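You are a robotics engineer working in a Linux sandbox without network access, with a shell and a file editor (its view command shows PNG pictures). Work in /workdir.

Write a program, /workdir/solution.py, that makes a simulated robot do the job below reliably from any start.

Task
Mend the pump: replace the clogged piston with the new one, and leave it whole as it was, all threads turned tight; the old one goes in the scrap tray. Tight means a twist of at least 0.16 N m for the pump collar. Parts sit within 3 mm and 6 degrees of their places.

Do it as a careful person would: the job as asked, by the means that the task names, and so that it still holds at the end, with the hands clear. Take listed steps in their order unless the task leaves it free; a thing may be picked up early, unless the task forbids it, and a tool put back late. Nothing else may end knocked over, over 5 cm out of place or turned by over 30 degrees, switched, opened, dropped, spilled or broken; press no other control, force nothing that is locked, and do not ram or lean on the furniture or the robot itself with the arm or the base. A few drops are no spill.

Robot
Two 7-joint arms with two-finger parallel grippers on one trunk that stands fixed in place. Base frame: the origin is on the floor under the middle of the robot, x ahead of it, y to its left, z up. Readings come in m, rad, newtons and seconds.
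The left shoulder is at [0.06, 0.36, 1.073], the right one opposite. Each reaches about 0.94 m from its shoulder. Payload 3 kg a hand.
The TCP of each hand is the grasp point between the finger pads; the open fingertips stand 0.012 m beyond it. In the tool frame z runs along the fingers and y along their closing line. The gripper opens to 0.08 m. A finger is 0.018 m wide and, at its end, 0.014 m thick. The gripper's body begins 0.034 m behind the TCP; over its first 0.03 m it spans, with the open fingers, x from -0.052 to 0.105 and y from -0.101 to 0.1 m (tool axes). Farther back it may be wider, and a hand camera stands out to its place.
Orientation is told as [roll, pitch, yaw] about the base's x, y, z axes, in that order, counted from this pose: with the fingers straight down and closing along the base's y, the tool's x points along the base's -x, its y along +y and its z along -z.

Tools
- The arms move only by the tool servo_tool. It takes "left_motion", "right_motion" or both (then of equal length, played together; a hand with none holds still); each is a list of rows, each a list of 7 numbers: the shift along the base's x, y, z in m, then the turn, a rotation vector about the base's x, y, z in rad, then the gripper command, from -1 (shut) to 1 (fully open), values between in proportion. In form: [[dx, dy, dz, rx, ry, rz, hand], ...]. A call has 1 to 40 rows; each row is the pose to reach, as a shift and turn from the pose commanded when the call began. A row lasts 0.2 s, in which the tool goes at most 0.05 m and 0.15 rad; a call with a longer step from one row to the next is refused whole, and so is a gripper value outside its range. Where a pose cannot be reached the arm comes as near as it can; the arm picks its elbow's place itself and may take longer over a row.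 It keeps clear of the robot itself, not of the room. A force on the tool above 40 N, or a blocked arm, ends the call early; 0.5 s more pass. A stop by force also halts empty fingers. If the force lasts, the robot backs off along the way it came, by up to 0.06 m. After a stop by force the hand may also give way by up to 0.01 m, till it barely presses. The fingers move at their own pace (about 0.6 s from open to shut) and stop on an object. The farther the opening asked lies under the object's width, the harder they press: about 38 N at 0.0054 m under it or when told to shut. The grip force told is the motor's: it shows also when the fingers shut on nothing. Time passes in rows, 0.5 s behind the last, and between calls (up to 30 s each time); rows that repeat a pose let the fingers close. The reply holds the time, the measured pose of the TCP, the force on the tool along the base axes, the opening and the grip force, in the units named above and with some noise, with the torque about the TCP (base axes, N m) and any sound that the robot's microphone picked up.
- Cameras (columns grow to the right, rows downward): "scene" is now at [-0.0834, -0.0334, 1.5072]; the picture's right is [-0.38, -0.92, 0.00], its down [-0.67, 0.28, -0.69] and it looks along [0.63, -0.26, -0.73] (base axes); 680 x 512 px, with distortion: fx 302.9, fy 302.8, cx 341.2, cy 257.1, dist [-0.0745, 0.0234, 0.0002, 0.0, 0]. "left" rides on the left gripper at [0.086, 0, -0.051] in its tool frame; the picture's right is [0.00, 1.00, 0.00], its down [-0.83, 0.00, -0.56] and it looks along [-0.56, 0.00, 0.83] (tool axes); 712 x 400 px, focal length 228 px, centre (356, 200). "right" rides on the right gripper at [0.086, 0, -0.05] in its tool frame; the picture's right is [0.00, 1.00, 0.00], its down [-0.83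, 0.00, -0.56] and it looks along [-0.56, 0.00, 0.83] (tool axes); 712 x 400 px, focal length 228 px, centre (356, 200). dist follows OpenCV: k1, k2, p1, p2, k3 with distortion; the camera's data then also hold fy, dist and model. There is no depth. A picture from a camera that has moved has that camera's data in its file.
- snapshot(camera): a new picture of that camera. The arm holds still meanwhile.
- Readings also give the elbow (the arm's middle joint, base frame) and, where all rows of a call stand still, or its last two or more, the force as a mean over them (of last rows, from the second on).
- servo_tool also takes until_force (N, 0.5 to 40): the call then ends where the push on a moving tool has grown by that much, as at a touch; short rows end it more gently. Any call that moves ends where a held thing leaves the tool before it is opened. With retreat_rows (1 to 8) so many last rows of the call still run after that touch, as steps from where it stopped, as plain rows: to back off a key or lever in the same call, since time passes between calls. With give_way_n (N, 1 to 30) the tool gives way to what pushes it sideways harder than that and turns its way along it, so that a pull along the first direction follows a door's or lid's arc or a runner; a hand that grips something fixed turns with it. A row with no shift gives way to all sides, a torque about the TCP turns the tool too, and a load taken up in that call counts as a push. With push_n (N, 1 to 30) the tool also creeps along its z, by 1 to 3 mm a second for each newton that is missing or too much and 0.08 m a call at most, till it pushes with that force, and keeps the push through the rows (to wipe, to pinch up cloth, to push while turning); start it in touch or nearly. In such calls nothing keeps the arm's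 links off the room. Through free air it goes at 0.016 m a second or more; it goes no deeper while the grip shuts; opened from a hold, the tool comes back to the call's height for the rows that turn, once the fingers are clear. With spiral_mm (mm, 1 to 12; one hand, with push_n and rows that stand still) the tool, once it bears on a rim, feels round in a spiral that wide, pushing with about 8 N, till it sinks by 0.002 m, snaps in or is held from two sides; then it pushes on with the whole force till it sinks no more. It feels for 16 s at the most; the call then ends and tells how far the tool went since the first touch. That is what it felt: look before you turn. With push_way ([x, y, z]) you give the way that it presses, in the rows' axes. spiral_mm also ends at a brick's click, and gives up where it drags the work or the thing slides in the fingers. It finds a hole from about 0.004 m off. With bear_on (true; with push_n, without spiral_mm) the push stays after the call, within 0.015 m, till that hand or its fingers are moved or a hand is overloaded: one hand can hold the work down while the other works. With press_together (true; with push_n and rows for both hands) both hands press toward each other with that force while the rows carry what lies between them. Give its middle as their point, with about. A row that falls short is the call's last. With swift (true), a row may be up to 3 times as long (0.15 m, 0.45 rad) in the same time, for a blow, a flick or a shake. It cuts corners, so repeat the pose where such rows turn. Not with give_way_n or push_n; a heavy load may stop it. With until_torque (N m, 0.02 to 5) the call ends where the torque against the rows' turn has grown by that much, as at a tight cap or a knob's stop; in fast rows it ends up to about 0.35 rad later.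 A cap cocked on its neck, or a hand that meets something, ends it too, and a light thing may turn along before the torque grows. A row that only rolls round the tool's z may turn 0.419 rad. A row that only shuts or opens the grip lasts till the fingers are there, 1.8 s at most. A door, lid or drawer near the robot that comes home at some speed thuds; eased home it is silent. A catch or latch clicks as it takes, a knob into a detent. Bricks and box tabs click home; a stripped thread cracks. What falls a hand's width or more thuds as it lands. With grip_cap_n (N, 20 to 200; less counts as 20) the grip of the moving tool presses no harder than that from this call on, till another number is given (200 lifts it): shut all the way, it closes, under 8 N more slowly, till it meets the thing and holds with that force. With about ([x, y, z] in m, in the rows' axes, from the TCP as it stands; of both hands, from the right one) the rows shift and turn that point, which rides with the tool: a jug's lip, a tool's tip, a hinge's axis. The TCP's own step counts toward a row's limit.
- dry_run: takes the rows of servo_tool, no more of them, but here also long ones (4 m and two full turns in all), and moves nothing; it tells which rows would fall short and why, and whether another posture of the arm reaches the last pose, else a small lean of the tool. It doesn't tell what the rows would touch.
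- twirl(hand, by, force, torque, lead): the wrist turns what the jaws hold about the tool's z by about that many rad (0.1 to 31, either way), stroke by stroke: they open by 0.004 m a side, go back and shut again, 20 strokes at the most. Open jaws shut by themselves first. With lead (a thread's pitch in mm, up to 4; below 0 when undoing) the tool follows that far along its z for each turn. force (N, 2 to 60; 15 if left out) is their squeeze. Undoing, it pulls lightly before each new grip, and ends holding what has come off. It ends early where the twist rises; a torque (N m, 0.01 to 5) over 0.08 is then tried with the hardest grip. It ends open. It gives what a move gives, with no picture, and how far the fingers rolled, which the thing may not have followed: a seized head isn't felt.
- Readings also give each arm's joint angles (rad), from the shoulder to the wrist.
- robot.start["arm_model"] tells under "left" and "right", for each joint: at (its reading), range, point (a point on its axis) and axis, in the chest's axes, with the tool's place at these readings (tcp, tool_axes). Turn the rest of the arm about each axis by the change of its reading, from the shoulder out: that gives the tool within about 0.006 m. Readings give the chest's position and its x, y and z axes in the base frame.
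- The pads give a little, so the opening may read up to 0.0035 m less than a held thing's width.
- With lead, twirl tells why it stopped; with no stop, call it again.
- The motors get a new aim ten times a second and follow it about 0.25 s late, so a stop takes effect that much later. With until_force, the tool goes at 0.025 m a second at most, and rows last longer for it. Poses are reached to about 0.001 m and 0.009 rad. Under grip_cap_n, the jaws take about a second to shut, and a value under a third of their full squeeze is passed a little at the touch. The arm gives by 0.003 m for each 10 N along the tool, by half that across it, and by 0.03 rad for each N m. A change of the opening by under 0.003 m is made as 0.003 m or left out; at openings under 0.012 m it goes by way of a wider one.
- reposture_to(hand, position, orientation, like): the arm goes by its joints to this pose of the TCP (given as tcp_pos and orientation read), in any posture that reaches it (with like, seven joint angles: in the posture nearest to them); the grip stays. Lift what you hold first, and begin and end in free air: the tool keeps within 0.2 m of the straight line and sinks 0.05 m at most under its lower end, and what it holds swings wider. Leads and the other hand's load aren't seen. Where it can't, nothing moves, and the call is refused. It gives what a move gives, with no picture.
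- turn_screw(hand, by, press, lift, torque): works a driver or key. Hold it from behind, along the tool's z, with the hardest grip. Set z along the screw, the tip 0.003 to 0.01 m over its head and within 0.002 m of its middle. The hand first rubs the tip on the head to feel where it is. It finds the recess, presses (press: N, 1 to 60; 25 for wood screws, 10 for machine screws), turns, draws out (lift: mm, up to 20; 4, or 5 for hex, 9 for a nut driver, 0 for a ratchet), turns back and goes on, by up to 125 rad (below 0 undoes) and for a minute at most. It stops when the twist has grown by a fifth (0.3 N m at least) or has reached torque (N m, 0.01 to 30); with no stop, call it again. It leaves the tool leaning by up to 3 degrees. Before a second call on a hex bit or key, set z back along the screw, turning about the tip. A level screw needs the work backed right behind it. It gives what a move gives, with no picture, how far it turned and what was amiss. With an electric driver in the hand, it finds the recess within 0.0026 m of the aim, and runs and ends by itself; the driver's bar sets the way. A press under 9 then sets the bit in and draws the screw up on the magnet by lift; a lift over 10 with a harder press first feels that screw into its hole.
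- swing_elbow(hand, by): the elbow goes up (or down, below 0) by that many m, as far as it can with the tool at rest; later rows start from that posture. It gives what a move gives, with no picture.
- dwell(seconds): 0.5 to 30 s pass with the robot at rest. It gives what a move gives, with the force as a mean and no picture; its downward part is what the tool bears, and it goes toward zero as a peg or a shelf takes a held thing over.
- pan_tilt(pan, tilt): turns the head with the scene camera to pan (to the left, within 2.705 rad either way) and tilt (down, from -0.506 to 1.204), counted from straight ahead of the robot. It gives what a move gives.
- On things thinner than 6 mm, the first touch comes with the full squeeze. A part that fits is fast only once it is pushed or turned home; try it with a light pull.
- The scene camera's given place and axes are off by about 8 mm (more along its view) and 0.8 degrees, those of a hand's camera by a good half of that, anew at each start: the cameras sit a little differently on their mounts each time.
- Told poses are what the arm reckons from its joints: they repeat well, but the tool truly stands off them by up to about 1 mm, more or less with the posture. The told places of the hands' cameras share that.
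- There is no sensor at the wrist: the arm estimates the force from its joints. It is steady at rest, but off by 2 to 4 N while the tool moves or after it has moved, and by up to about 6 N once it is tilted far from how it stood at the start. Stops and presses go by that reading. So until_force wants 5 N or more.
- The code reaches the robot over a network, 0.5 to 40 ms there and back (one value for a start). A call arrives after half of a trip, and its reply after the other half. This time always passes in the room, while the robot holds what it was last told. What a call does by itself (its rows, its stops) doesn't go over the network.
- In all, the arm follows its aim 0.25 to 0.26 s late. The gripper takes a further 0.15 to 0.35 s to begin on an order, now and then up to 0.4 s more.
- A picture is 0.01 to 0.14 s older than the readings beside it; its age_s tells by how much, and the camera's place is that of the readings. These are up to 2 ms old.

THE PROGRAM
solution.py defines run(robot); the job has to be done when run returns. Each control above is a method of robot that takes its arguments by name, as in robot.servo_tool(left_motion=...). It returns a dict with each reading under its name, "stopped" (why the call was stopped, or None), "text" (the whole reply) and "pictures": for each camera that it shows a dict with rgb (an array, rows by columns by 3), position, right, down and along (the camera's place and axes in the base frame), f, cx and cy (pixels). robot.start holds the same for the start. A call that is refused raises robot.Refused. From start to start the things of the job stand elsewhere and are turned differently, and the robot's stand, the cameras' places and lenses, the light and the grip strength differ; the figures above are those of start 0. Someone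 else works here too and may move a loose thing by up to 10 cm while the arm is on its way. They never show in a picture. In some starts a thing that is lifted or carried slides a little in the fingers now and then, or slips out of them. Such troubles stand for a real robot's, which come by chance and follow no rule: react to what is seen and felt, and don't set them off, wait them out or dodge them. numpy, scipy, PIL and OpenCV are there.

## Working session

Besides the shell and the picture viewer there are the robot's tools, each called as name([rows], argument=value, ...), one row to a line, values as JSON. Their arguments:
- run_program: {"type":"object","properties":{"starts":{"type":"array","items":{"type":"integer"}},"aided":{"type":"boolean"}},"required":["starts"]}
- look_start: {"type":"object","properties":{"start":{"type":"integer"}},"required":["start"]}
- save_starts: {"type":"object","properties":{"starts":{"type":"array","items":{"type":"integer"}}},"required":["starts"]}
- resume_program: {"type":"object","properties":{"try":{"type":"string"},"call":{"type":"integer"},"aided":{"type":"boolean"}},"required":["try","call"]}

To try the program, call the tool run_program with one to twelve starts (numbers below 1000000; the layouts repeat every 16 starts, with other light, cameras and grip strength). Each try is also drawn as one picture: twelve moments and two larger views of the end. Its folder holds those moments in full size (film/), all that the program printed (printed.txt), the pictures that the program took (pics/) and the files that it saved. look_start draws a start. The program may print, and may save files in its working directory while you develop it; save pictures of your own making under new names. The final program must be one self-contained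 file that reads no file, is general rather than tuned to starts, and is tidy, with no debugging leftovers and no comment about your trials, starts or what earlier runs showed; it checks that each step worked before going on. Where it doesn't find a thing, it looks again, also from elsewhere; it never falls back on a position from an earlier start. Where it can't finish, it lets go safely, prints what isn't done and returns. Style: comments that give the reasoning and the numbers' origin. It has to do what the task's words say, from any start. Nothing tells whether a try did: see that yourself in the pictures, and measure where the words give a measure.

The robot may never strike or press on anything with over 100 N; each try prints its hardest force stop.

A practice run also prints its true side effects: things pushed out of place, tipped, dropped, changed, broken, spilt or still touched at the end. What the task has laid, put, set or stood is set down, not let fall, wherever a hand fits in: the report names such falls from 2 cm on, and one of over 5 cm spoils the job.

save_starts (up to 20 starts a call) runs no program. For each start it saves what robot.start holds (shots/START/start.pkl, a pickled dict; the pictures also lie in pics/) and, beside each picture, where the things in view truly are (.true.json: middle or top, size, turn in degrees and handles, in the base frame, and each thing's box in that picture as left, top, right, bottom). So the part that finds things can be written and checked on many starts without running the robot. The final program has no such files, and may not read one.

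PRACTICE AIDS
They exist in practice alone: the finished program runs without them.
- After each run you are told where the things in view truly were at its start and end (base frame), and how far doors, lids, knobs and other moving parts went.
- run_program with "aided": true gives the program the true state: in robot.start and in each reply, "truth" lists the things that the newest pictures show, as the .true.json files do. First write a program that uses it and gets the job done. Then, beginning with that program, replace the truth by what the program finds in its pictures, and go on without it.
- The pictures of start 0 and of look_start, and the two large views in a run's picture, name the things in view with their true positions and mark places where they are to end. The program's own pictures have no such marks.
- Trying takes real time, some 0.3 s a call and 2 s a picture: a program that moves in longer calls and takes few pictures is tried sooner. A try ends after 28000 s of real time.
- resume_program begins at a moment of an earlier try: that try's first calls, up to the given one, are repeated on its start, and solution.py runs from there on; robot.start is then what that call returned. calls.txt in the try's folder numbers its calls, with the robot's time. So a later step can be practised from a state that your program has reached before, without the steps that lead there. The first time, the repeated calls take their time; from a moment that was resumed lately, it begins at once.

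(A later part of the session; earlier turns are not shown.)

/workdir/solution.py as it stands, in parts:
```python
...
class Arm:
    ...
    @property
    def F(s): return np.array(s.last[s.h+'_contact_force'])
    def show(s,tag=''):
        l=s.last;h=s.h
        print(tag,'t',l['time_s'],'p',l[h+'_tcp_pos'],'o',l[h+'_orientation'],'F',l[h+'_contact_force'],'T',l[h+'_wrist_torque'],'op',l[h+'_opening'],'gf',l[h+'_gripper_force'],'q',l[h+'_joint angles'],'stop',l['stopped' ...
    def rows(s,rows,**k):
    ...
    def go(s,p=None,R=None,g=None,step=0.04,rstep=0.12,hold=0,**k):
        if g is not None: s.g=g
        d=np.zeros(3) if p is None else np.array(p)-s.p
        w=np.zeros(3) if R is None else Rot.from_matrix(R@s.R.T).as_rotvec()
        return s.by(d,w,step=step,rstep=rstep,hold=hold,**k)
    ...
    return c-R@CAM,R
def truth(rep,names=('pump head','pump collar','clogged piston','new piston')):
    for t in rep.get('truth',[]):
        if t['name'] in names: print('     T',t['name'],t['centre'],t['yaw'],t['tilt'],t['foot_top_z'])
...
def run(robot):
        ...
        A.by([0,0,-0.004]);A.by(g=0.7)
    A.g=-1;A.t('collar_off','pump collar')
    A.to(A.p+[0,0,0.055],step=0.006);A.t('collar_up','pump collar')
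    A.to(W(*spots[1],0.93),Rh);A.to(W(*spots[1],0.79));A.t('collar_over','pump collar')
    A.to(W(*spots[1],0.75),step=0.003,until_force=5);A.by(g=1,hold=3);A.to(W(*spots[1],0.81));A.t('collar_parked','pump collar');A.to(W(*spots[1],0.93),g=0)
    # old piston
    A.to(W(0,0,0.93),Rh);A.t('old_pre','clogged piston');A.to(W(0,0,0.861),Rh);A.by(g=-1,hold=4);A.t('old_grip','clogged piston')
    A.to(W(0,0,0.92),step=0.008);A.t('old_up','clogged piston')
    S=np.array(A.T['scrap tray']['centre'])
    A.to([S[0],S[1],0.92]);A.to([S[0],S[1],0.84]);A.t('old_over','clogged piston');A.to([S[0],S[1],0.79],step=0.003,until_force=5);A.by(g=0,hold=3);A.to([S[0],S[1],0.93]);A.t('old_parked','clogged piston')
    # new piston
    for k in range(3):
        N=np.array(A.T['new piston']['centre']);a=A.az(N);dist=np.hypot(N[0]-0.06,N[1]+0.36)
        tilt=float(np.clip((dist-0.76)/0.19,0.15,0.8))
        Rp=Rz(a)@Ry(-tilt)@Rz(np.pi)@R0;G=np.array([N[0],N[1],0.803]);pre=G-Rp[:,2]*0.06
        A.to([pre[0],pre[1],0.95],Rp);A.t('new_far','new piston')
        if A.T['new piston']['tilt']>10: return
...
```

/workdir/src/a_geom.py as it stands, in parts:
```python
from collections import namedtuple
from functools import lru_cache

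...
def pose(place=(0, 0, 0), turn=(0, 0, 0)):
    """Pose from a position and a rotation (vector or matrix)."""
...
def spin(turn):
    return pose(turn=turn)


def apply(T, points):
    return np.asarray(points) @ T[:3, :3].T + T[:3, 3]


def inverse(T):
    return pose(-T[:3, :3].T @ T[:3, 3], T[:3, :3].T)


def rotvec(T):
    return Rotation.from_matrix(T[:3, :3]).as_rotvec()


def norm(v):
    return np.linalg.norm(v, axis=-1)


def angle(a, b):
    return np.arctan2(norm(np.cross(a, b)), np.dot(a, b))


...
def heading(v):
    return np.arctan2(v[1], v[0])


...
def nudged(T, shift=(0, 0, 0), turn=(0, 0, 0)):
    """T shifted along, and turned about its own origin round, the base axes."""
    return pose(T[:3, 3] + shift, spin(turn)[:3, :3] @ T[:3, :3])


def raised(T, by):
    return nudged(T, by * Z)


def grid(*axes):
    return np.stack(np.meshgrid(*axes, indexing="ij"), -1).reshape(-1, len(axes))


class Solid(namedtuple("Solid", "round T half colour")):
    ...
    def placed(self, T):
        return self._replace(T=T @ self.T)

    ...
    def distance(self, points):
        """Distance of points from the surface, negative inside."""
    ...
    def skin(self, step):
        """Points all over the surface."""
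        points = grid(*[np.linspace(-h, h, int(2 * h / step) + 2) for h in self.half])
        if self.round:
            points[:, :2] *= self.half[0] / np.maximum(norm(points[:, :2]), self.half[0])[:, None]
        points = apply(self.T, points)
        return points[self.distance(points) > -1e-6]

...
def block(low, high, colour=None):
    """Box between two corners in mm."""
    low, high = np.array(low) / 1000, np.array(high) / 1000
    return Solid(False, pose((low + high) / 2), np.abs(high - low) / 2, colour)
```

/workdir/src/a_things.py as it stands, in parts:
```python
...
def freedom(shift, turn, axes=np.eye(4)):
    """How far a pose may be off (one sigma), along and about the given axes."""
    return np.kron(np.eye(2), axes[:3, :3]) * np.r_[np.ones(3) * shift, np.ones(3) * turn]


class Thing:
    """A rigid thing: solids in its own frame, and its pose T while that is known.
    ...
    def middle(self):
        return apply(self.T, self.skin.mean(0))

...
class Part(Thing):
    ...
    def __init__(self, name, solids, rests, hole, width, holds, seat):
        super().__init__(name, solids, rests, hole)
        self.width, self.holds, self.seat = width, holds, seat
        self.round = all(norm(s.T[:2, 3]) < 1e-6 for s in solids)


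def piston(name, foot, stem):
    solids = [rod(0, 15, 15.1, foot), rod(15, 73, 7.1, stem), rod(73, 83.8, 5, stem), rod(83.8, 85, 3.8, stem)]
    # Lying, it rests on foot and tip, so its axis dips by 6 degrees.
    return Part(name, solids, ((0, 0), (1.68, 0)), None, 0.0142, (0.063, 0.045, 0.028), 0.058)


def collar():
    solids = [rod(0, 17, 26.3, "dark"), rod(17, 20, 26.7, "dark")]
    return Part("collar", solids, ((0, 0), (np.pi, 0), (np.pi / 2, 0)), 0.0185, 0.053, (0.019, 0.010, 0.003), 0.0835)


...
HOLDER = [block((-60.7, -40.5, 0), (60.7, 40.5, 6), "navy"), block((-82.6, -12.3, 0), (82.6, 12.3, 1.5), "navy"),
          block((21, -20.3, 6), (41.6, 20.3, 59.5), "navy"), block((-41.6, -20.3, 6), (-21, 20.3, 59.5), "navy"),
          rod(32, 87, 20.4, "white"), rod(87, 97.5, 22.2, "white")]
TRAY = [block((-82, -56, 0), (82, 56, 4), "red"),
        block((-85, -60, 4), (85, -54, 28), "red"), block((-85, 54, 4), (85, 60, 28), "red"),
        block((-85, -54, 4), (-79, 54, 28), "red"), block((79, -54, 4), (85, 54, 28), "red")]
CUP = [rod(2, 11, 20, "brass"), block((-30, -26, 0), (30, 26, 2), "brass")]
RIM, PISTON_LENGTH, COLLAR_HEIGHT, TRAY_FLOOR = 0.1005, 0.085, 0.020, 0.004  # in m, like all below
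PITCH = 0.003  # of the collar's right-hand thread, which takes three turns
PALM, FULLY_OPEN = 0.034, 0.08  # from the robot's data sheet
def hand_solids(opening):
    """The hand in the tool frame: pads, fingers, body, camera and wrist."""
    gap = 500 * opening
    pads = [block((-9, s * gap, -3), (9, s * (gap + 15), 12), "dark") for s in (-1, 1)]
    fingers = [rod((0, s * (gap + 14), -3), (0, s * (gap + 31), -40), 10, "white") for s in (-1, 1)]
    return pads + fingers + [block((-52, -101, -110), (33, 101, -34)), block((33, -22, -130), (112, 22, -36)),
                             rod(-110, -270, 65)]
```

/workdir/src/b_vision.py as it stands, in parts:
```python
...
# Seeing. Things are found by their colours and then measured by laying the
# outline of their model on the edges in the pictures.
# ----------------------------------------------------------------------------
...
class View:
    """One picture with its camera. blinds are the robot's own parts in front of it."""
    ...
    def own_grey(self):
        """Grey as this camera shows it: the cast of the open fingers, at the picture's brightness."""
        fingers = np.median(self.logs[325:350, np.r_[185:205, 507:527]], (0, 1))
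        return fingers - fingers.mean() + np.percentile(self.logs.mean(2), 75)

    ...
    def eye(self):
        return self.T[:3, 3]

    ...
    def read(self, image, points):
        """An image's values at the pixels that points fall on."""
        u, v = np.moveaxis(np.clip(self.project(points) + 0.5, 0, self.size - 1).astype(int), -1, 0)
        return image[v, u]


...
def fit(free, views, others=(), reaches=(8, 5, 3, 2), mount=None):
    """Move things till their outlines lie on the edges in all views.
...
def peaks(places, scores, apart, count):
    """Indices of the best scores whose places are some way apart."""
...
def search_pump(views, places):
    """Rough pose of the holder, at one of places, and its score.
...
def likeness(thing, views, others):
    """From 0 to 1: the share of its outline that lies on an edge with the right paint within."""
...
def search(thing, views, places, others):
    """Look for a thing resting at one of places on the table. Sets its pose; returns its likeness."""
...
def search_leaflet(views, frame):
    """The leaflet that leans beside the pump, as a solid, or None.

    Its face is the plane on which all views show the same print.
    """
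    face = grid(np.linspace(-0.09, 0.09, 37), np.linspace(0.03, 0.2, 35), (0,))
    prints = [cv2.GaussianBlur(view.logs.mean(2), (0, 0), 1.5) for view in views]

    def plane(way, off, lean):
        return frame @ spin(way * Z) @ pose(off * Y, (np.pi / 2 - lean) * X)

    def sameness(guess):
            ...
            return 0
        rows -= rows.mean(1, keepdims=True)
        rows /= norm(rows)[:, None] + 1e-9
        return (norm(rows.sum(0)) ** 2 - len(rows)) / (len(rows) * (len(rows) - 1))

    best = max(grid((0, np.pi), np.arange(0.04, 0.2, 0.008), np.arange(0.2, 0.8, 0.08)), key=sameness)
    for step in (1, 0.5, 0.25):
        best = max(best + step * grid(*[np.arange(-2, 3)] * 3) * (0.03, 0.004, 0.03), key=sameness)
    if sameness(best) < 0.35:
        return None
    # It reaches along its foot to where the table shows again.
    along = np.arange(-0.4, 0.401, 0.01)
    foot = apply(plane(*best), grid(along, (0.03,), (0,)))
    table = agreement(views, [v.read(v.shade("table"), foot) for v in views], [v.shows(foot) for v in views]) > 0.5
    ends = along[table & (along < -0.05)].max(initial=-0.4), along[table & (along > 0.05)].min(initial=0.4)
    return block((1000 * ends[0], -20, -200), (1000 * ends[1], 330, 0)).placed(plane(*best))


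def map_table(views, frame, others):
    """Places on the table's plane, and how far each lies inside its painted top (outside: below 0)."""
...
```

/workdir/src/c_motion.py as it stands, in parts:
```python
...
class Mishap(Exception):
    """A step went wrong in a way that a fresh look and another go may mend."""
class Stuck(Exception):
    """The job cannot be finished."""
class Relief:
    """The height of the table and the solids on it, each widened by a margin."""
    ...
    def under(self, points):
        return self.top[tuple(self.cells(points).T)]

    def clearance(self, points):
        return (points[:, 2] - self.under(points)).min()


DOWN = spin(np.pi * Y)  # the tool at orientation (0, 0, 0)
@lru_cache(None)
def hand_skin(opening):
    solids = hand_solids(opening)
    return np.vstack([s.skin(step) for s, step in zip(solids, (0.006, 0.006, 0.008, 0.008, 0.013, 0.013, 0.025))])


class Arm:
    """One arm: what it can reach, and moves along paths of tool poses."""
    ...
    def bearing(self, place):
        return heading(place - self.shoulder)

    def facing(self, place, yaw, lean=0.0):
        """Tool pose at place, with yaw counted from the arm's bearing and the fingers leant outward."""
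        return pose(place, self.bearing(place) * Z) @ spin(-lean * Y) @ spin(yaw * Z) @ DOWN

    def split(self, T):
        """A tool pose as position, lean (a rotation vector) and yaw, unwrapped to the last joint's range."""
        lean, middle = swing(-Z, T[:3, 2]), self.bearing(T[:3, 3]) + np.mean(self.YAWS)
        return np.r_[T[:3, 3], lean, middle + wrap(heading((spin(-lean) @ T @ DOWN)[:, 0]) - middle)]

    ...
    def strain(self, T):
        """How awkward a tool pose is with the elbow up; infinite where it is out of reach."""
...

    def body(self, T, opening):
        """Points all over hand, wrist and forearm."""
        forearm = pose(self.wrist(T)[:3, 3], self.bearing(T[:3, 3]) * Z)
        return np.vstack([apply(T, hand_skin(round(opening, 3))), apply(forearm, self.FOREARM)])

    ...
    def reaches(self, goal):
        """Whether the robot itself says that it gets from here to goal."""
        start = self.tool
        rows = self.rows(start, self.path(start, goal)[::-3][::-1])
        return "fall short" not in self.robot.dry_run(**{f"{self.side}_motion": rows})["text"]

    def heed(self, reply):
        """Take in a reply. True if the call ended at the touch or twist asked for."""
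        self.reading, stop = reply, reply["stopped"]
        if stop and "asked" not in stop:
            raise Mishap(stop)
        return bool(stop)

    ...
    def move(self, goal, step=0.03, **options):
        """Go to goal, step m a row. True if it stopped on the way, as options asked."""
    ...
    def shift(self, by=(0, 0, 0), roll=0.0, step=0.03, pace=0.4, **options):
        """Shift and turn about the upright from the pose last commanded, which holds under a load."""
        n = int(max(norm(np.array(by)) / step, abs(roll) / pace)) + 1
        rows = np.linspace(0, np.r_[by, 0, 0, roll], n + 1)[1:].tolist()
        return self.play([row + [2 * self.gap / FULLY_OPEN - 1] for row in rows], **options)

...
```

```bash
cd /workdir; python3 - <<'E'
p='src/c_motion.py';s=open(p).read()
s=s.replace('''def hand_skin(opening):
    solids = hand_solids(opening)
    return np.vstack([s.skin(step) for s, step in zip(solids, (0.006, 0.006, 0.008, 0.008, 0.013, 0.013, 0.025))])
''','''def hand_skin(*openings):
    """Points all over the hand, with the fingers at each of openings."""
    fingers = [s.skin(0.007) for opening in openings for s in hand_solids(opening)[:4]]
    body, camera, wrist = hand_solids(0)[4:]
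    return np.vstack(fingers + [body.skin(0.013), camera.skin(0.013), wrist.skin(0.025)])
''')
s=s.replace('''    def body(self, T, opening):''','''    def body(self, T, *openings):''')
s=s.replace("hand_skin(round(opening, 3))","hand_skin(*openings)")
open(p,'w').write(s)
p='src/a_things.py';s=open(p).read()
s=s.replace("(0.019, 0.010, 0.003)","(0.020, 0.010, 0.003)")
s=s.replace('''        self.round = all(norm(s.T[:2, 3]) < 1e-6 for s in solids)
''','''        self.round = all(norm(s.T[:2, 3]) < 1e-6 for s in solids)
        self.gap = round(width + 0.024, 3)  # the fingers' opening to take it or let it go

    def spins(self, T):
        """Poses that look the same as T; the first has its y axis level."""
        if not self.round:
            return [T]
        level = heading(T[2]) + np.pi if abs(T[2, 2]) < 0.999 else 0
        return [T @ spin((level + a) * Z) for a in np.arange(24) * np.pi / 12]
''')
open(p,'w').write(s)
E
cat > src/d_scene.py <<'E'


# ----------------------------------------------------------------------------
# What is known of the table, and the looking that keeps it up to date. All is
# seen with the right hand's camera, whose place is known best to the hand.
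# ----------------------------------------------------------------------------
class Scene:
    # Views from all round a place, as (yaw, lean) of the tool.
    ROUND = (-0.8, 0), (0.4, 0.35), (1.57, 0), (3.0, 0.25)
    # Least likeness: of a thing where it was expected, and of one found by searching.
    THERE, FOUND = 0.45, 0.67

    def __init__(self, robot, arm):
        self.robot, self.arm = robot, arm
        self.holder, self.tray, self.cup = Thing("holder", HOLDER), Thing("scrap tray", TRAY), Thing("cup", CUP)
        self.head, self.collar = head(), collar()
        self.old, self.new = piston("clogged piston", "pink", "maroon"), piston("new piston", "blue", "white")
        self.loose = [self.tray, self.new, self.old, self.collar, self.head]
        self.leaflet, self.grey, self.mount = [], None, np.eye(4)
        self.held = self.grip = None  # the part in the fingers, and the tool's pose in its frame
        self.spout = None  # the head's pose in the whole pump
        self.places = self.room = None  # see map_table

    @property
    def foot(self):
        """The point of the table under the barrel."""
        return self.holder.T[:3, 3]

    def seat(self, part):
        return self.spout if part is self.head else raised(self.holder.T, part.seat)

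    def on_pump(self, part):
        off = part.T[:3, 3] - self.foot
        return norm(off[:2]) < 0.015 and off[2] > 0.04 and part.T[2, 2] > 0.9

    def in_tray(self, part):
        return (np.abs(apply(inverse(self.tray.T), part.middle())) < (0.079, 0.054, 0.05)).all()

    def solids(self, *but):
        things = [t for t in [self.holder, self.cup] + self.loose if t.T is not None]
        return self.leaflet + [s for t in things if t is not self.held and t not in but for s in t.placed()]

    def travel(self, goal):
        """Go to goal: up, across as low as clears everything by 12 mm, and down."""
        arm, relief, start = self.arm, Relief(self.foot, self.solids(), 0.012), self.arm.tool
        level = max(start[2, 3], goal[2, 3])
        path = arm.path(raised(start, level - start[2, 3]), raised(goal, level - goal[2, 3]), 0.015)
        load = apply(inverse(self.grip), self.held.skin) if self.held else np.zeros((0, 3))
        opening = round(float(arm.read("opening")), 2)
        clear = min(relief.clearance(np.vstack([arm.body(T, opening), apply(T, load)])) for T in path)
        for T in raised(path[0], max(0, 0.012 - clear)), raised(path[-1], max(0, 0.012 - clear)), goal:
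            if norm(T[:3, 3] - arm.tool[:3, 3]) + 0.1 * norm(rotvec(T @ inverse(arm.tool))) > 0.001:
                arm.move(T)

    def look(self):
        blinds = [s.placed(self.arm.tool) for s in hand_solids(float(self.arm.read("opening")))[:5]]
        return View(self.robot.snapshot(camera="right")["pictures"]["right"], self.grey, self.mount, blinds)

    def look_at(self, place, distance, yaw, lean=0.0):
        """A view with the fingers pointing at place, leant more if it is far and raised over what is in the way."""
        arm, relief = self.arm, Relief(self.foot, self.solids(), 0.012)
        for lean in np.arange(lean, 0.9, 0.1):
            T = arm.facing(place, yaw, lean) @ pose(-distance * Z)
            T = raised(T, max(0, 0.015 - relief.clearance(arm.body(T, arm.gap))))
            if arm.strain(T) < np.inf:
                break
        self.travel(T)
        return self.look()

    def survey(self, place):
        """Views from all round, from 0.32 m up: that is over the leaflet."""
        self.arm.fingers(FULLY_OPEN)
        return [self.look_at(place, 0.32 / np.cos(lean), yaw, lean) for yaw, lean in self.ROUND]

    def balance(self, views):
        self.grey = np.median([view.own_grey() for view in views], 0)
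        for view in views:
            view.grey, view.shades = self.grey, {}

    def find_pump(self):
        """Find the pump from high up, then measure it and the camera's mounting together."""
        arm, views = self.arm, []
        arm.shift(max(0, 1.2 - arm.tool[2, 3]) * Z)
        for stands in ((0.5, -0.45), (0.55, -0.2), (0.5, 0.05)), ((0.55, -0.65), (0.35, -0.3), (0.65, -0.3)):
            for x, y in stands:
                arm.move(arm.facing(np.array([x, y, 1.2]), 0))
                views.append(self.look())
            self.balance(views)
            # Anywhere in the right arm's reach, on a top of a table's usual height.
            places = grid(np.arange(0.35, 0.95, 0.008), np.arange(-0.75, 0.35, 0.008), np.arange(0.70, 0.79, 0.02))
            self.holder.T, score = search_pump(views, places)
            note("overview", score, self.holder.T)
            if score > 0.3 and self.measure_pump():
                return
        raise Stuck("the pump is not to be seen")

    def measure_pump(self):
        views = self.survey(self.foot)
        self.balance(views)
        near = np.arange(-0.032, 0.033, 0.004)
        rough, _ = search_pump(views, self.foot + grid(near, near, near[::2]))
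        stack = [s.placed(pose(part.seat * Z)) for part in (self.old, self.collar, self.head) for s in part.solids
                 if norm(s.T[:2, 3]) < 1e-6]
        pump = Thing("pump", HOLDER + stack, T=rough)

        def settle():
            for view in views:
                view.T = view.told
            fit({pump: freedom(0.01, (0, 0, 0.1))}, views, (), (16, 12, 8, 5, 3, 2, 2), freedom(0.006, 0.008))
            self.holder.T, self.mount = pump.T, inverse(views[0].told) @ views[0].T
            for part in self.old, self.collar:
                part.T = self.seat(part)

        settle()
        note("pump", likeness(pump, views, []), pump.T)
        if likeness(pump, views, []) < self.THERE:
            return False
        self.leaflet = search_leaflet(views, pump.T)
        views += [self.look_at(self.foot + 0.1 * Z, 0.1, yaw, lean) for yaw, lean in ((3.0, 0.25), (1.57, 0), (0, 0.25))]
        settle()

        def spout_match(T):
            self.head.T = T
            fit({self.head: freedom(0.0005, (0, 0, 0.15))}, views[4:], self.solids(self.head), (8, 4, 2))
            return likeness(self.head, views, self.solids(self.head)), self.head.T

        tries = [spout_match(pump.T @ pose(self.head.seat * Z, a * Z)) for a in np.arange(0, 2 * np.pi, 0.3)]
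        score, self.spout = max(tries, key=lambda t: t[0])
        self.head.T = self.spout
        note("pump", likeness(pump, views, []), pump.T, "head", score, self.spout, "mount", self.mount)
        self.places, self.room = map_table(views[:4], pump.T, self.solids())
        if search(self.cup, views[:4], self.free_places(), self.solids()) < self.THERE:
            self.cup.T = None
        self.find_things(views[:4])
        return True

    def free_places(self):
        """Where a thing may lie: on the table up to its taped edge, in the tray or on the holder's plate."""
        places = self.places[self.room > -0.045]
        heights = Relief(self.foot, self.solids(), 0.006).under(places)
        return np.column_stack([places[:, :2], heights])[heights < self.foot[2] + 0.008]

    def check(self, thing, views):
        """Measure a thing anew near where it should be. If it is not there, its place is forgotten."""
        others, leeway = self.solids(thing), thing.leeway(0.006, 0.2)
        if self.on_pump(thing):  # a piston may lean in the barrel; collar and head may sit high
            leeway = freedom((0.001, 0.001, 0.001 if thing in (self.old, self.new) else 0.004), (0.06, 0.06, 0.15))
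        before = thing.T
        fit({thing: leeway}, views, others, (12, 8, 5, 3, 2))
        note("check", thing.name, likeness(thing, views, others), thing.T, "moved", 1000 * (thing.T - before)[:3, 3])
        if likeness(thing, views, others) < self.THERE:
            thing.T = None
        return thing.T is not None

    def find(self, thing, views):
        """Search views for a thing. Anything but a clear upright find is looked at closely."""
        places = self.free_places()
        for _ in range(3):
            others = self.solids(thing)
            found = [(search(thing, views, places, others), thing.T)]
            if thing is not self.tray and not (thing is self.new and self.old.T is not None and self.on_pump(self.old)):
                for rise in 0, 0.008:  # it may have fallen back on to the pump
                    thing.T = raised(self.seat(thing), rise)
                    if self.check(thing, views):
                        found.append((likeness(thing, views, others), thing.T))
            score, thing.T = max(found, key=lambda f: f[0])
            note("find", thing.name, score, thing.T)
            if score < 0.3:
                break
            upright = thing.T[2, 2] > 0.999 and not self.on_pump(thing)
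            if score > (0.6 if thing is self.tray else 0.75) and upright:
                return
            place = thing.middle()
            close = [self.look_at(place, 0.1, yaw, 0.2) for yaw in (3.0, 1.4, -0.2)]
            if self.check(thing, close) and likeness(thing, close, others) > self.FOUND:
                return
            places = places[norm(places[:, :2] - place[:2]) > 0.03]
        thing.T = None

    def find_things(self, views=None):
        """Bring all loose things up to date; for a lost one, look from further along the table too."""
        for along in 0, -0.2, 0.15:
            views = views or self.survey(apply(self.holder.T, along * X))
            for thing in self.loose:
                if thing.T is not None and along == 0:
                    self.check(thing, views)
            for thing in self.loose:
                if thing.T is None:
                    self.find(thing, views)
            lost, views = [thing.name for thing in self.loose if thing.T is None], None
            if not lost:
                return
        raise Stuck(f"the {lost[0]} is not to be found")

    def check_held(self):
        """Measure how the held part sits in the fingers. Returns how far it has slid."""
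        part, tool, view, others = self.held, self.arm.tool, self.look(), self.solids()
        load, tries = Thing(part.name, part.placed(inverse(self.grip))), []
        # Between flat pads it can slide and pivot, but hardly shift across them.
        for slide, pivot in (0, 0), (0.007, 0), (0, 0.2), (0, -0.2), (0.005, 0.45), (0.005, -0.45):
            load.T = nudged(tool, -slide * Z, pivot * tool[:3, 1])
            fit({load: freedom((0.004, 0.001, 0.004), (0.02, 0.15, 0.02), tool)}, [view], others, (20, 12, 8, 6, 4, 3, 2))
            tries.append((likeness(load, [view], others) - 0.05 * bool(slide or pivot), load.T))
        score, T = max(tries, key=lambda t: t[0])
        note("held", part.name, np.array([t[0] for t in tries]), 1000 * (inverse(tool) @ T)[:3, 3], np.degrees(rotvec(inverse(tool) @ T)))
        if score < 0.3:
            raise Mishap(f"the {part.name} does not show in the fingers")
        before, part.T = tool @ inverse(self.grip), T @ inverse(self.grip)
        self.grip = inverse(part.T) @ tool
        return norm(apply(part.T, part.skin) - apply(before, part.skin)).max()
E
python3 - <<'E'
p='/workdir/src/b_vision.py';s=open(p).read()
s=s.replace('''"""The leaflet that leans beside the pump, as a solid, or None.''','''"""The leaflet that leans beside the pump, as a list of one solid or none.''')
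s=s.replace('''    if sameness(best) < 0.35:
        return None''','''    if sameness(best) < 0.35:
        return []''')
s=s.replace("return block((1000 * ends[0], -20, -200), (1000 * ends[1], 330, 0)).placed(plane(*best))","return [block((1000 * ends[0], -20, -200), (1000 * ends[1], 330, 0)).placed(plane(*best))]")
open(p,'w').write(s)
E
cat > src/e_hand.py <<'E'


# ----------------------------------------------------------------------------
# Handling. A grip is the tool's pose in a part's frame. It is chosen so that the
# hand fits both where the part lies and where it is to go.
# ----------------------------------------------------------------------------
def grips(part):
    """All grips that fit a part, each with a cost; the first ones are straight down its axis."""
    found = []
    fingers = hand_solids(part.width + 0.002)[:6]
    leans = np.arange(-2.4, 2.41, 0.15)
    for (k, hold), lean, back, turn in product(enumerate(part.holds), leans, (0, 0.007), (0, np.pi)[:2 - part.round]):
        grip = pose(hold * Z, turn * Z) @ spin(lean * Y) @ DOWN @ pose(-back * Z)
        if min(s.distance(apply(inverse(grip), part.skin)).min() for s in fingers) > 0:
            found.append((0.2 * abs(lean) + 0.05 * k + 20 * back, grip))
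    return sorted(found, key=lambda f: f[0])


class Hand:
    HOVER = 0.05  # over a grip: the part is in full view, and the fingertips are above it

    def __init__(self, scene):
        self.scene, self.arm = scene, scene.arm
        self.grips = {part: grips(part) for part in scene.loose[1:]}

    def costs(self, part, poses, grips):
        """What it costs to hold part by each grip (rows) at each pose; infinite where the hand does not fit."""
        scene, arm = self.scene, self.arm
        tight, wide = (Relief(scene.foot, scene.solids(part), margin) for margin in (0.005, 0.018))
        table = np.full((len(grips), len(poses)), np.inf)
        for (i, (cost, grip)), (j, T) in product(enumerate(grips), enumerate(poses)):
            tool = T @ grip
            if cost < np.inf and tool[2, 2] < -0.4 and (strain := arm.strain(tool)) < np.inf:
                body = arm.body(tool, part.width, part.gap)
                if tight.clearance(body) > 0.0015:
                    # The camera looks 0.6 rad off the fingers; the flatter its view, the worse it judges distance.
                    flat = max(0, angle(tool[:3, :3] @ (-0.56, 0, 0.83), -Z) - 0.6)
                    table[i, j] = cost + strain + flat + 0.3 * (wide.clearance(body) < 0)
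        return table

    def cheapest(self, tables, poses, grips):
        """The cheapest grip, with its pose in each table, that the robot confirms it reaches; or None."""
        for _ in range(12):
            total = sum(table.min(1, initial=np.inf) for table in tables)
            i = total.argmin()
            if total[i] == np.inf:
                break
            columns = [table[i].argmin() for table in tables]
            for table, these, j in zip(tables, poses, columns):
                if not self.arm.reaches(these[j] @ grips[i][1]):
                    note("dry run fails", self.arm.split(these[j] @ grips[i][1]))
                    table[i, j] = np.inf
                    break
            else:
                note("plan cost", total[i], [self.arm.split(these[j] @ grips[i][1]) for these, j in zip(poses, columns)])
                return grips[i][1], [these[j] for these, j in zip(poses, columns)]
        return None

    def spots(self, part, count=3):
        """Free places to put a part by: near the pump, well inside the table's edge and apart from other things."""
        scene = self.scene
        places, room = scene.places[scene.room > 0.02], scene.room[scene.room > 0.02]
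        gap = np.min([s.distance(places + 0.02 * Z) for s in scene.solids(part)], 0)
        # The hand's body, 0.1 m to each side, must also pass pistons that stand or will stand in the tray.
        tall = [scene.tray.middle()] + [p.middle() for p in (scene.old, scene.new) if p.T is not None and p is not part]
        apart = np.min([norm(places[:, :2] - p[:2]) for p in tall], 0)
        score = 1 + np.minimum(room, 0.045) + np.minimum(gap, 0.06) + np.minimum(apart, 0.125)
        score -= 0.1 * norm(places - scene.foot) + 0.5 * np.maximum(0, norm((places - self.arm.shoulder)[:, :2]) - 0.7)
        return places[peaks(places, score * (gap > 0.03), 0.07, count)]

    def resting(self, part, places, rests, ways):
        """Poses in which part can rest at places without touching anything else."""
        relief = Relief(self.scene.foot, self.scene.solids(part), 0.006)
        poses = [part.resting(place, way, rest) for place in places for rest in rests
                 for way in (ways[:1] if part.round and rest[0] in (0, np.pi) else ways)]
        return [T for T in poses if relief.clearance(apply(T, part.skin)) > -0.002]

    def plan(self, part, goals, straight):
        """A grip and the part's pose to go with it, and None or else a stop where it is to be put down and taken anew."""
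        grips, here = self.grips[part], part.spins(part.T)
        allowed = [(np.inf if straight and cost > 0.001 else cost, grip) for cost, grip in grips]
        last = self.costs(part, goals, allowed)
        first = self.costs(part, here, allowed)
        if choice := self.cheapest([first, last], [here, goals], grips):
            return choice[0], choice[1][0], None

        def link(a, b):
            return (a.min(1, initial=np.inf) + b.min(1, initial=np.inf)).min()

        # No one grip serves: go by way of one or two stops, upright or on its side.
        rests = [rest for rest in part.rests if rest[0] < 3]
        ways = self.arm.bearing(self.scene.foot) + np.arange(4) * np.pi / 2
        stops = [part.spins(T) for T in self.resting(part, self.spots(part), rests, ways)]
        first, tables = self.costs(part, here, grips), [self.costs(part, stop, grips) for stop in stops]
        onward = [link(table, last) for table in tables]
        onward = [min(own, *(1 + link(table, b) + then for b, then in zip(tables, onward))) for table, own in zip(tables, onward)]
        note("stops", np.array([link(first, t) for t in tables]), np.array(onward))
        for k in np.argsort([link(first, table) + then for table, then in zip(tables, onward)]):
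            if onward[k] < np.inf and (choice := self.cheapest([first, tables[k]], [here, stops[k]], grips)):
                return choice[0], choice[1][0], stops[k]
        raise Stuck(f"the hand finds no way to take the {part.name} as it lies")

    def close_on(self, part):
        """Shut the fingers on part. The pads give up to 3.5 mm; any other width is not the part."""
        if not -0.0045 < self.arm.fingers(0) - part.width < 0.002:
            raise Mishap(f"the fingers did not get hold of the {part.name}")

    def pick_up(self, part, grip):
        """Take part by grip, after a last look. False, with nothing done, if it has been moved."""
        scene, arm, before = self.scene, self.arm, part.T
        arm.fingers(part.gap)
        scene.travel(raised(part.T @ grip, self.HOVER))
        if not scene.check(part, [scene.look()]):
            raise Mishap(f"the {part.name} is no longer where it was")
        if norm(apply(part.T, part.skin) - apply(before, part.skin)).max() > 0.008:
            return False
        arm.move(raised(part.T @ grip, 0.025))
        if arm.move(part.T @ grip, 0.005, until_force=8):
            raise Mishap(f"the hand met something on its way to the {part.name}")
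        self.close_on(part)
        scene.held, scene.grip = part, grip
        # A seated head lets go at about 10 N; anything else comes freely.
        if arm.shift(0.02 * Z, step=0.003, until_force=30):
            raise Mishap(f"the {part.name} does not come away")
        return True

    def fetch(self, part, goals, straight=False):
        """End up holding part by a grip that can bring it to one of goals."""
        for _ in range(6):
            grip, part.T, stop = self.plan(part, goals, straight)
            if self.pick_up(part, grip):
                if stop is None:
                    return
                self.set_down(self.carry(stop))
        raise Mishap(f"the {part.name} could not be brought into a good grip")

    def carry(self, goals, height=0.02):
        """Bring the held part to height over the best of goals, as it really sits in the fingers. Returns that goal."""
        scene = self.scene
        for _ in range(3):
            grips = [(0, scene.grip)]
            choice = self.cheapest([self.costs(scene.held, goals, grips)], [goals], grips)
            if choice is None:
                break
            goal = choice[1][0]
            scene.travel(raised(goal @ scene.grip, height))
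            if scene.check_held() < 0.006:
                return goal
        raise Mishap(f"the {scene.held.name} sits badly in the fingers")

    def lower(self, goal, start=0.008, force=5):
        """Lower the held part on to goal by touch, from start over it. Returns how high over goal it stopped."""
        arm, tool = self.arm, goal @ self.scene.grip
        arm.move(raised(tool, start), 0.01)
        arm.move(raised(tool, -0.008), 0.003, until_force=force)
        note("lowered", 1000 * (arm.tool - tool)[:3, 3], arm.read("contact_force"))
        return arm.tool[2, 3] - tool[2, 3]

    def let_go(self):
        """Open, rise, and see that the part has stayed."""
        scene, arm, part = self.scene, self.arm, self.scene.held
        part.T, scene.held = arm.tool @ inverse(scene.grip), None
        arm.fingers(part.gap)
        arm.shift(self.HOVER * Z, step=0.01)
        if not scene.check(part, [scene.look()]):
            raise Mishap(f"the {part.name} has not stayed where it was put")

    def set_down(self, goal):
        if self.lower(goal) > 0.006:
            raise Mishap(f"something is in the way of the {self.scene.held.name}")
        self.scene.grip = inverse(nudged(goal, (self.arm.tool - goal @ self.scene.grip)[:3, 3] * (1, 1, 0))) @ self.arm.tool
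        self.let_go()

    def put_by(self):
        """Set the held part down on a free spot: upright if the grip allows it, else as it can rest."""
        part, grips = self.scene.held, [(0, self.scene.grip)]
        for rest, place in product(part.rests, self.spots(part)):
            goals = [T for R in self.resting(part, [place], [rest], np.arange(12) * np.pi / 6) for T in part.spins(R)]
            if self.costs(part, goals, grips).min(initial=np.inf) < np.inf:
                return self.set_down(self.carry(goals))
        raise Stuck(f"there is no room to put the {part.name} by")
E
cat > src/f_job.py <<'E'


# ----------------------------------------------------------------------------
# The job. The next step follows from where the parts were last seen, so after
# a slip or a miss the work goes on from whatever state things are in.
# ----------------------------------------------------------------------------
class Job:
    STROKE = 4.8  # rad: one turn of the wrist, with 0.3 rad to spare at either end of its range
    TWIST = 0.5  # N m: the 0.16 asked for, and more than twice the reading's noise of 0.12 on top

    def __init__(self, robot):
        self.robot, self.arm = robot, Arm(robot, "right")
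        self.scene = Scene(robot, self.arm)
        self.hand = Hand(self.scene)
        self.tight = self.snapped = self.inspected = False

    def clear_left_arm(self):
        """The right arm does all the work; the left one waits high up on its own side."""
        left = Arm(self.robot, "left")
        left.shift(max(0, 1.2 - left.tool[2, 3]) * Z)
        left.shift((0.4, 0.5, 1.2) - left.tool[:3, 3])

    def next_step(self):
        """What is to be done now, in words, and the method that does it."""
        scene = self.scene
        if scene.holder.T is None or scene.places is None:
            return "find the pump", scene.find_pump
        if scene.held:
            return f"put the {scene.held.name} by", self.hand.put_by
        if any(thing.T is None for thing in scene.loose):
            return "find the parts", scene.find_things
        new_is_in = scene.on_pump(scene.new)
        if scene.on_pump(scene.head) and not (new_is_in and self.tight):
            return "take the head off", self.take_off_head
        if scene.on_pump(scene.collar) and not new_is_in:
            return "unscrew the collar", self.unscrew_collar
        if not scene.in_tray(scene.old):
            return "put the clogged piston in the tray", self.scrap_old_piston
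        if not new_is_in:
            return "put the new piston in", self.insert_new_piston
        if not scene.on_pump(scene.collar):
            return "put the collar on", self.put_on_collar
        if not self.tight:
            return "tighten the collar", self.tighten_collar
        if not (self.snapped and self.is_home(scene.head)):
            return "press the head on", self.press_on_head
        if not self.inspected:
            return "look the work over", self.inspect
        return None

    def is_home(self, part):
        """Within the 3 mm and 6 degrees asked for, less what the pictures may be off."""
        off = inverse(self.scene.seat(part)) @ part.T
        turned = angle(off[:3, 2], Z) if part.round else norm(rotvec(off))
        note("home", part.name, 1000 * off[:3, 3], np.degrees(turned))
        return norm(off[:3, 3]) < 0.0025 and turned < np.radians(5)

    def take_off_head(self):
        scene = self.scene
        self.snapped = False
        self.hand.fetch(scene.head, [scene.head.T], straight=True)

    def feel_piston_top(self):
        """Height of the TCP at which the palm rests on the piston, which is as low as it gets round the collar."""
        scene, arm = self.scene, self.arm
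        top = scene.foot + (scene.new.seat + PISTON_LENGTH - PALM) * Z
        arm.fingers(FULLY_OPEN)
        scene.travel(arm.facing(top + 0.06 * Z, np.mean(arm.YAWS)))
        if not scene.check(scene.collar, [scene.look()]):
            raise Mishap("the collar is not on the barrel")
        arm.move(arm.facing(top + 0.012 * Z, np.mean(arm.YAWS)), 0.01)
        arm.shift(-0.017 * Z, step=0.002, until_force=5)
        note("palm", 1000 * (arm.tool[2, 3] - top[2]))
        if arm.tool[2, 3] > top[2] + 0.006:
            raise Mishap("the hand does not get down to the collar")
        height = arm.tool[2, 3]
        arm.shift(0.003 * Z)
        return height

    def take_collar(self, height, yaw):
        """Grip the collar on the barrel afresh, with the wrist at yaw."""
        arm, place = self.arm, np.r_[self.scene.foot[:2], height]
        arm.fingers(self.scene.collar.width + 0.015)
        arm.shift(roll=yaw + arm.bearing(place) - arm.split(arm.tool)[6])
        arm.move(arm.facing(place, yaw))
        self.hand.close_on(self.scene.collar)

    def unscrew_collar(self):
        scene, arm, collar = self.scene, self.arm, self.scene.collar
        self.tight = False
        height = self.feel_piston_top() + 0.0015
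        for _ in range(7):  # four strokes are enough if the jaws do not slip
            self.take_collar(height, np.mean(arm.YAWS) - self.STROKE / 2)
            arm.shift(PITCH * self.STROKE / (2 * np.pi) * Z, self.STROKE)
            # A pull of 4 mm, which is 13 N if the thread still holds: a free collar follows it.
            before = arm.tool[2, 3]
            arm.shift(0.004 * Z, step=0.002)
            note("pull", 1000 * (arm.tool[2, 3] - before))
            if arm.tool[2, 3] - before > 0.0025 and not arm.shift(0.01 * Z, step=0.003, until_force=12):
                scene.held, scene.grip = collar, raised(DOWN, collar.holds[0])
                arm.shift(0.045 * Z, step=0.006)
                return
            arm.shift((before - arm.tool[2, 3] - 0.002) * Z)
        raise Mishap("the collar does not come off")

    def scrap_old_piston(self):
        scene, hand, old = self.scene, self.hand, self.scene.old

        def goals():
            floor = apply(scene.tray.T, TRAY_FLOOR * Z)
            ways = heading(scene.tray.T[:, 0]) + np.arange(8) * np.pi / 4
            return [T for R in hand.resting(old, [floor], old.rests, ways) for T in old.spins(R)]

        hand.fetch(old, goals())
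        # It waits over the rim while the tray is checked, which someone may have moved.
        for _ in range(3):
            before, goal = scene.tray.T, hand.carry(goals(), 0.045)
            if not scene.check(scene.tray, [scene.look()]):
                scene.find(scene.tray, scene.survey(scene.foot))
                if scene.tray.T is None:
                    break
            if norm((scene.tray.T - before)[:2, 3]) < 0.01:
                return hand.set_down(goal)
        raise Mishap("the tray is not where it was")

    def insert_new_piston(self):
        scene, hand, new = self.scene, self.hand, self.scene.new
        goals = new.spins(scene.seat(new))
        hand.fetch(new, goals)
        over = RIM - new.seat + 0.006
        for _ in range(3):
            goal = hand.carry(goals, over + 0.006)
            if hand.lower(goal, over) < 0.004:
                return hand.let_go()
            self.arm.shift(0.008 * Z)
        raise Mishap("the new piston does not go into the barrel")

    def piston_tip(self):
        return apply(self.scene.new.T, PISTON_LENGTH * Z)

    def put_on_collar(self):
        scene, hand, arm, collar = self.scene, self.hand, self.arm, self.scene.collar
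        self.tight = False
        loose = raised(scene.seat(collar), 3 * PITCH)
        hand.fetch(collar, collar.spins(loose), straight=True)
        over = self.piston_tip()[2] - loose[2, 3] + 0.006
        for _ in range(3):
            goal = hand.carry(collar.spins(loose), over + 0.008)
            # First the hole over the piston's tip, which may lean; then down on to the barrel.
            threaded = nudged(goal, self.piston_tip() - (COLLAR_HEIGHT + 0.003) * Z - goal[:3, 3])
            arm.move(raised(threaded @ scene.grip, COLLAR_HEIGHT), 0.01)
            if not arm.move(threaded @ scene.grip, 0.003, until_force=6) and hand.lower(goal, 0.018) < 0.003:
                return hand.let_go()
            arm.shift(0.01 * Z)
        raise Mishap("the collar does not go on to the barrel")

    def tighten_collar(self):
        scene, arm, collar = self.scene, self.arm, self.scene.collar
        palm, lead = self.feel_piston_top(), PITCH * self.STROKE / (2 * np.pi)
        first = np.mean(arm.YAWS) + self.STROKE / 2
        # Quick strokes till 2 mm short of the seat, as they cannot stop at once; the rest gently.
        to_go = min(collar.T[2, 3] - scene.seat(collar)[2, 3], 3 * PITCH)
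        for _ in range(int((to_go - 0.002) / lead)):
            self.take_collar(palm + lead + 0.0015, first)
            if arm.shift(-(lead + 0.0007) * Z, -self.STROKE, until_torque=0.4):
                break
        for _ in range(5):
            self.take_collar(palm + PITCH + 0.001, first)
            stopped = arm.heed(self.robot.twirl(hand="right", by=6, force=30, lead=1000 * PITCH, torque=self.TWIST))
            arm.gap = FULLY_OPEN
            # The proof: with the deepest, hardest grip a further turn is stopped by the twist.
            if stopped:
                self.take_collar(palm + 0.001, np.mean(arm.YAWS))
                self.tight = arm.shift(roll=-0.3, pace=0.02, until_torque=self.TWIST)
                note("proof", self.tight, arm.read("wrist_torque"))
                if self.tight:
                    break
        collar.T = scene.seat(collar)
        arm.fingers(collar.gap)
        arm.shift(self.hand.HOVER * Z, step=0.01)
        if not (scene.check(collar, [scene.look()]) and self.is_home(collar) and self.tight):
            self.unscrew_collar()  # it has gone on crooked: off with it, and on again

    def press_on_head(self):
        scene, hand, arm, head = self.scene, self.hand, self.arm, self.scene.head
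        self.snapped = self.inspected = False
        hand.fetch(head, [scene.spout], straight=True)
        over = self.piston_tip()[2] - scene.spout[2, 3] + 0.005
        for _ in range(3):
            goal = hand.carry([scene.spout], over + 0.008)
            goal = nudged(goal, (self.piston_tip() - goal[:3, 3]) * (1, 1, 0))
            # With the tip in its socket it stops 2 mm short of home; beside the socket, 11 mm.
            if hand.lower(goal, over) < 0.006:
                for force in 22, 30:
                    arm.shift(-0.014 * Z, step=0.002, until_force=force)
                    self.snapped = "snap" in arm.reading["text"]
                    note("pressed", self.snapped, 1000 * (arm.tool - goal @ scene.grip)[:3, 3], arm.read("contact_force"))
                    if self.snapped:
                        break
                    arm.shift(0.008 * Z)
                return hand.let_go()
            arm.shift(0.008 * Z)
        raise Mishap("the head does not go on to the piston")

    def inspect(self):
        self.scene.find_things()
        self.inspected = True

    def recover(self):
        """After a mishap: rise clear, and forget the place of a part that is no longer held."""
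        scene, arm = self.scene, self.arm
        part = scene.held
        if part and arm.read("opening") < part.width - 0.0045:
            part.T = scene.held = None
        if not scene.held:
            arm.fingers(max(arm.gap, float(arm.read("opening")) + 0.02))
        arm.shift(0.05 * Z, step=0.01)
        if not scene.held:
            scene.find_things()

    def work(self):
        self.clear_left_arm()
        troubled = False
        for _ in range(45):  # 12 steps if nothing goes wrong
            step = ("get clear", self.recover) if troubled else self.next_step()
            if step is None:
                return
            try:
                print(step[0])
                step[1]()
                troubled = False
            except Mishap as what:
                print("  but:", what)
                troubled = True
        raise Stuck("too many goes have failed")

    def withdraw(self):
        """Set down what is still held, and take the hand well clear."""
        arm = self.arm
        if self.scene.held:
            try:
                self.hand.put_by()
            except (Mishap, Stuck):
                arm.shift(-0.25 * Z, step=0.01, until_force=5)
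        arm.fingers(FULLY_OPEN)
        arm.shift(max(0, 1.12 - arm.tool[2, 3]) * Z)


def run(robot):
    job = Job(robot)
    try:
        job.work()
        print("The pump is mended and the clogged piston is in the scrap tray.")
    except (Stuck, robot.Refused) as why:
        print(f"Not finished, because {why}. Still to do: {job.next_step()[0]}, and all after it.")
    job.withdraw()
E
sed -i 's/^from functools import lru_cache/from functools import lru_cache\nfrom itertools import product/' src/a_geom.py
cat > harness.py <<'E'


# ---- development harness (not part of the final program) ----
import json, time, pickle
np.set_printoptions(precision=2, suppress=True, linewidth=250)
_LOG, _NOTES, _R = [], open("notes.txt", "w"), {}
def _fmt(a):
    if isinstance(a, np.ndarray) and a.shape == (4, 4):
        return f"<{a[0,3]*1000:.1f} {a[1,3]*1000:.1f} {a[2,3]*1000:.1f} lean {np.degrees(angle(a[:3,2],Z)):.1f} to {np.degrees(heading(a[:,2])):.0f} x {np.degrees(heading(a[:,0])):.1f}>"
    if isinstance(a, (float, np.floating)): return f"{a:.2f}"
    return str(a)
def note(*a):
    j = _R.get("job")
    _NOTES.write(f"{j.arm.reading['time_s'] if j else 0:6.1f} p{len(_LOG)-1:<3}" + " ".join(map(_fmt, a)) + "\n"); _NOTES.flush()
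_print = print
def print(*a):
    note("##", *a)
    if str(a[0]).startswith(("  but", "Not", "The pump", "!!")): _print(*a)
_init = Job.__init__
def _i(self, robot): _init(self, robot); _R["job"] = self
Job.__init__ = _i
_look = Scene.look
def _l(self):
    class Spy:
        def snapshot(s, **k):
            s.rep = robot.snapshot(**k); return s.rep
    robot = self.robot; self.robot = spy = Spy()
    try: v = _look(self)
    finally: self.robot = robot
    rd = self.arm.reading
    _LOG.append(dict(tag=str(len(_LOG)), t=rd["time_s"], tcp=rd["right_tcp_pos"], ori=rd["right_orientation"], op=rd["right_opening"], q=rd["right_joint angles"], truth=spy.rep.get("truth"),
        grey=None if self.grey is None else self.grey.tolist(), mount=self.mount.tolist(), held=self.held and self.held.name, grip=None if self.grip is None else self.grip.tolist(),
        things={t.name: None if t.T is None else t.T.tolist() for t in [self.holder, self.cup] + self.loose}, leaflet=[(s.T.tolist(), s.half.tolist()) for s in self.leaflet]))
    json.dump(_LOG, open("log.json", "w"))
    if self.places is not None: np.savez("table.npz", places=self.places, room=self.room)
    return v
Scene.look = _l
_heed = Arm.heed
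def _h(self, reply):
    for l in reply["text"].split("\n"):
        if any(k in l for k in ("heard", "out of reach", "passed its", "left the tool", "blocked", "rolled")): note(">", l[:150])
    return _heed(self, reply)
Arm.heed = _h
E
cat > build.sh <<'E'
#!/bin/bash
# dev build: sources + harness (+ optional fault file)
cat src/a_geom.py src/a_things.py src/b_vision.py src/c_motion.py src/d_scene.py src/e_hand.py src/f_job.py harness.py $1 > solution.py
python3 -c "import ast;ast.parse(open('solution.py').read())" && python3 -m pyflakes solution.py 2>/dev/null
E
chmod +x build.sh; ./build.sh; cd /tmp; python3 -c "
import time
exec(open('/workdir/solution.py').read())
for p in (head(),collar(),piston('n','blue','white')):
    t=time.time();g=grips(p);print(p.name,len(g),len(p.skin),time.time()-t,[round(c,3) for c,_ in g[:5]])
_print(len(hand_skin(0.02,0.04)),len(Arm.FOREARM))
"; cat /tmp/notes.txt
```

```text
1570 386
   0.0 p-1 ## head 173 334 0.08 [np.float64(0.0), np.float64(0.0), np.float64(0.03), np.float64(0.03), np.float64(0.03)]
   0.0 p-1 ## collar 198 480 0.07 [np.float64(0.0), np.float64(0.03), np.float64(0.03), np.float64(0.05), np.float64(0.06)]
   0.0 p-1 ## n 139 330 0.06 [np.float64(0.0), np.float64(0.03), np.float64(0.03), np.float64(0.06), np.float64(0.06)]
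```

run_program(starts=[0], aided=true)

```text
start 0: the program ran to its end; ended at 552 s after 341 calls; force stops 0; side effects: none; picture: runs/016_start0/film.png
truly, at the start (base frame, m): new piston middle [0.851, -0.356, 0.782], turned -106.0 degrees; pump collar middle [0.75, -0.21, 0.834], turned 0.0 degrees; pump head middle [0.75, -0.23, 0.884], turned 0.0 degrees; clogged piston middle [0.75, -0.21, 0.84], turned 0.0 degrees; scrap top [0.49, -0.21, 0.744], turned 0.0 degrees; leaflet middle [0.671, -0.022, 0.873], turned 1.0 degrees; scrap tray middle [0.49, -0.21, 0.755], turned 0.0 degrees; leaflet middle [0.705, 0.201, 0.873], turned -180.0 degrees
truly, at the end (base frame, m): new piston middle [0.75, -0.211, 0.841], turned 106.0 degrees; pump collar middle [0.75, -0.21, 0.834], turned -150.0 degrees; pump head middle [0.75, -0.23, 0.884], turned 0.0 degrees; clogged piston middle [0.489, -0.211, 0.786], turned -3.0 degrees; scrap top [0.49, -0.21, 0.744], turned 0.0 degrees; leaflet middle [0.671, -0.022, 0.873], turned 1.0 degrees; splash guard middle [0.41, 0.447, 0.793], turned -180.0 degrees; splash guard middle [0.41, 0.412, 0.793], turned -180.0 degrees; splash guard middle [0.41, 0.378, 0.793], turned -180.0 degrees; splash guard middle [0.41, 0.343, 0.793], turned -180.0 degrees
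Not finished, because the new piston is not to be found. Still to do: find the parts, and all after it.
```

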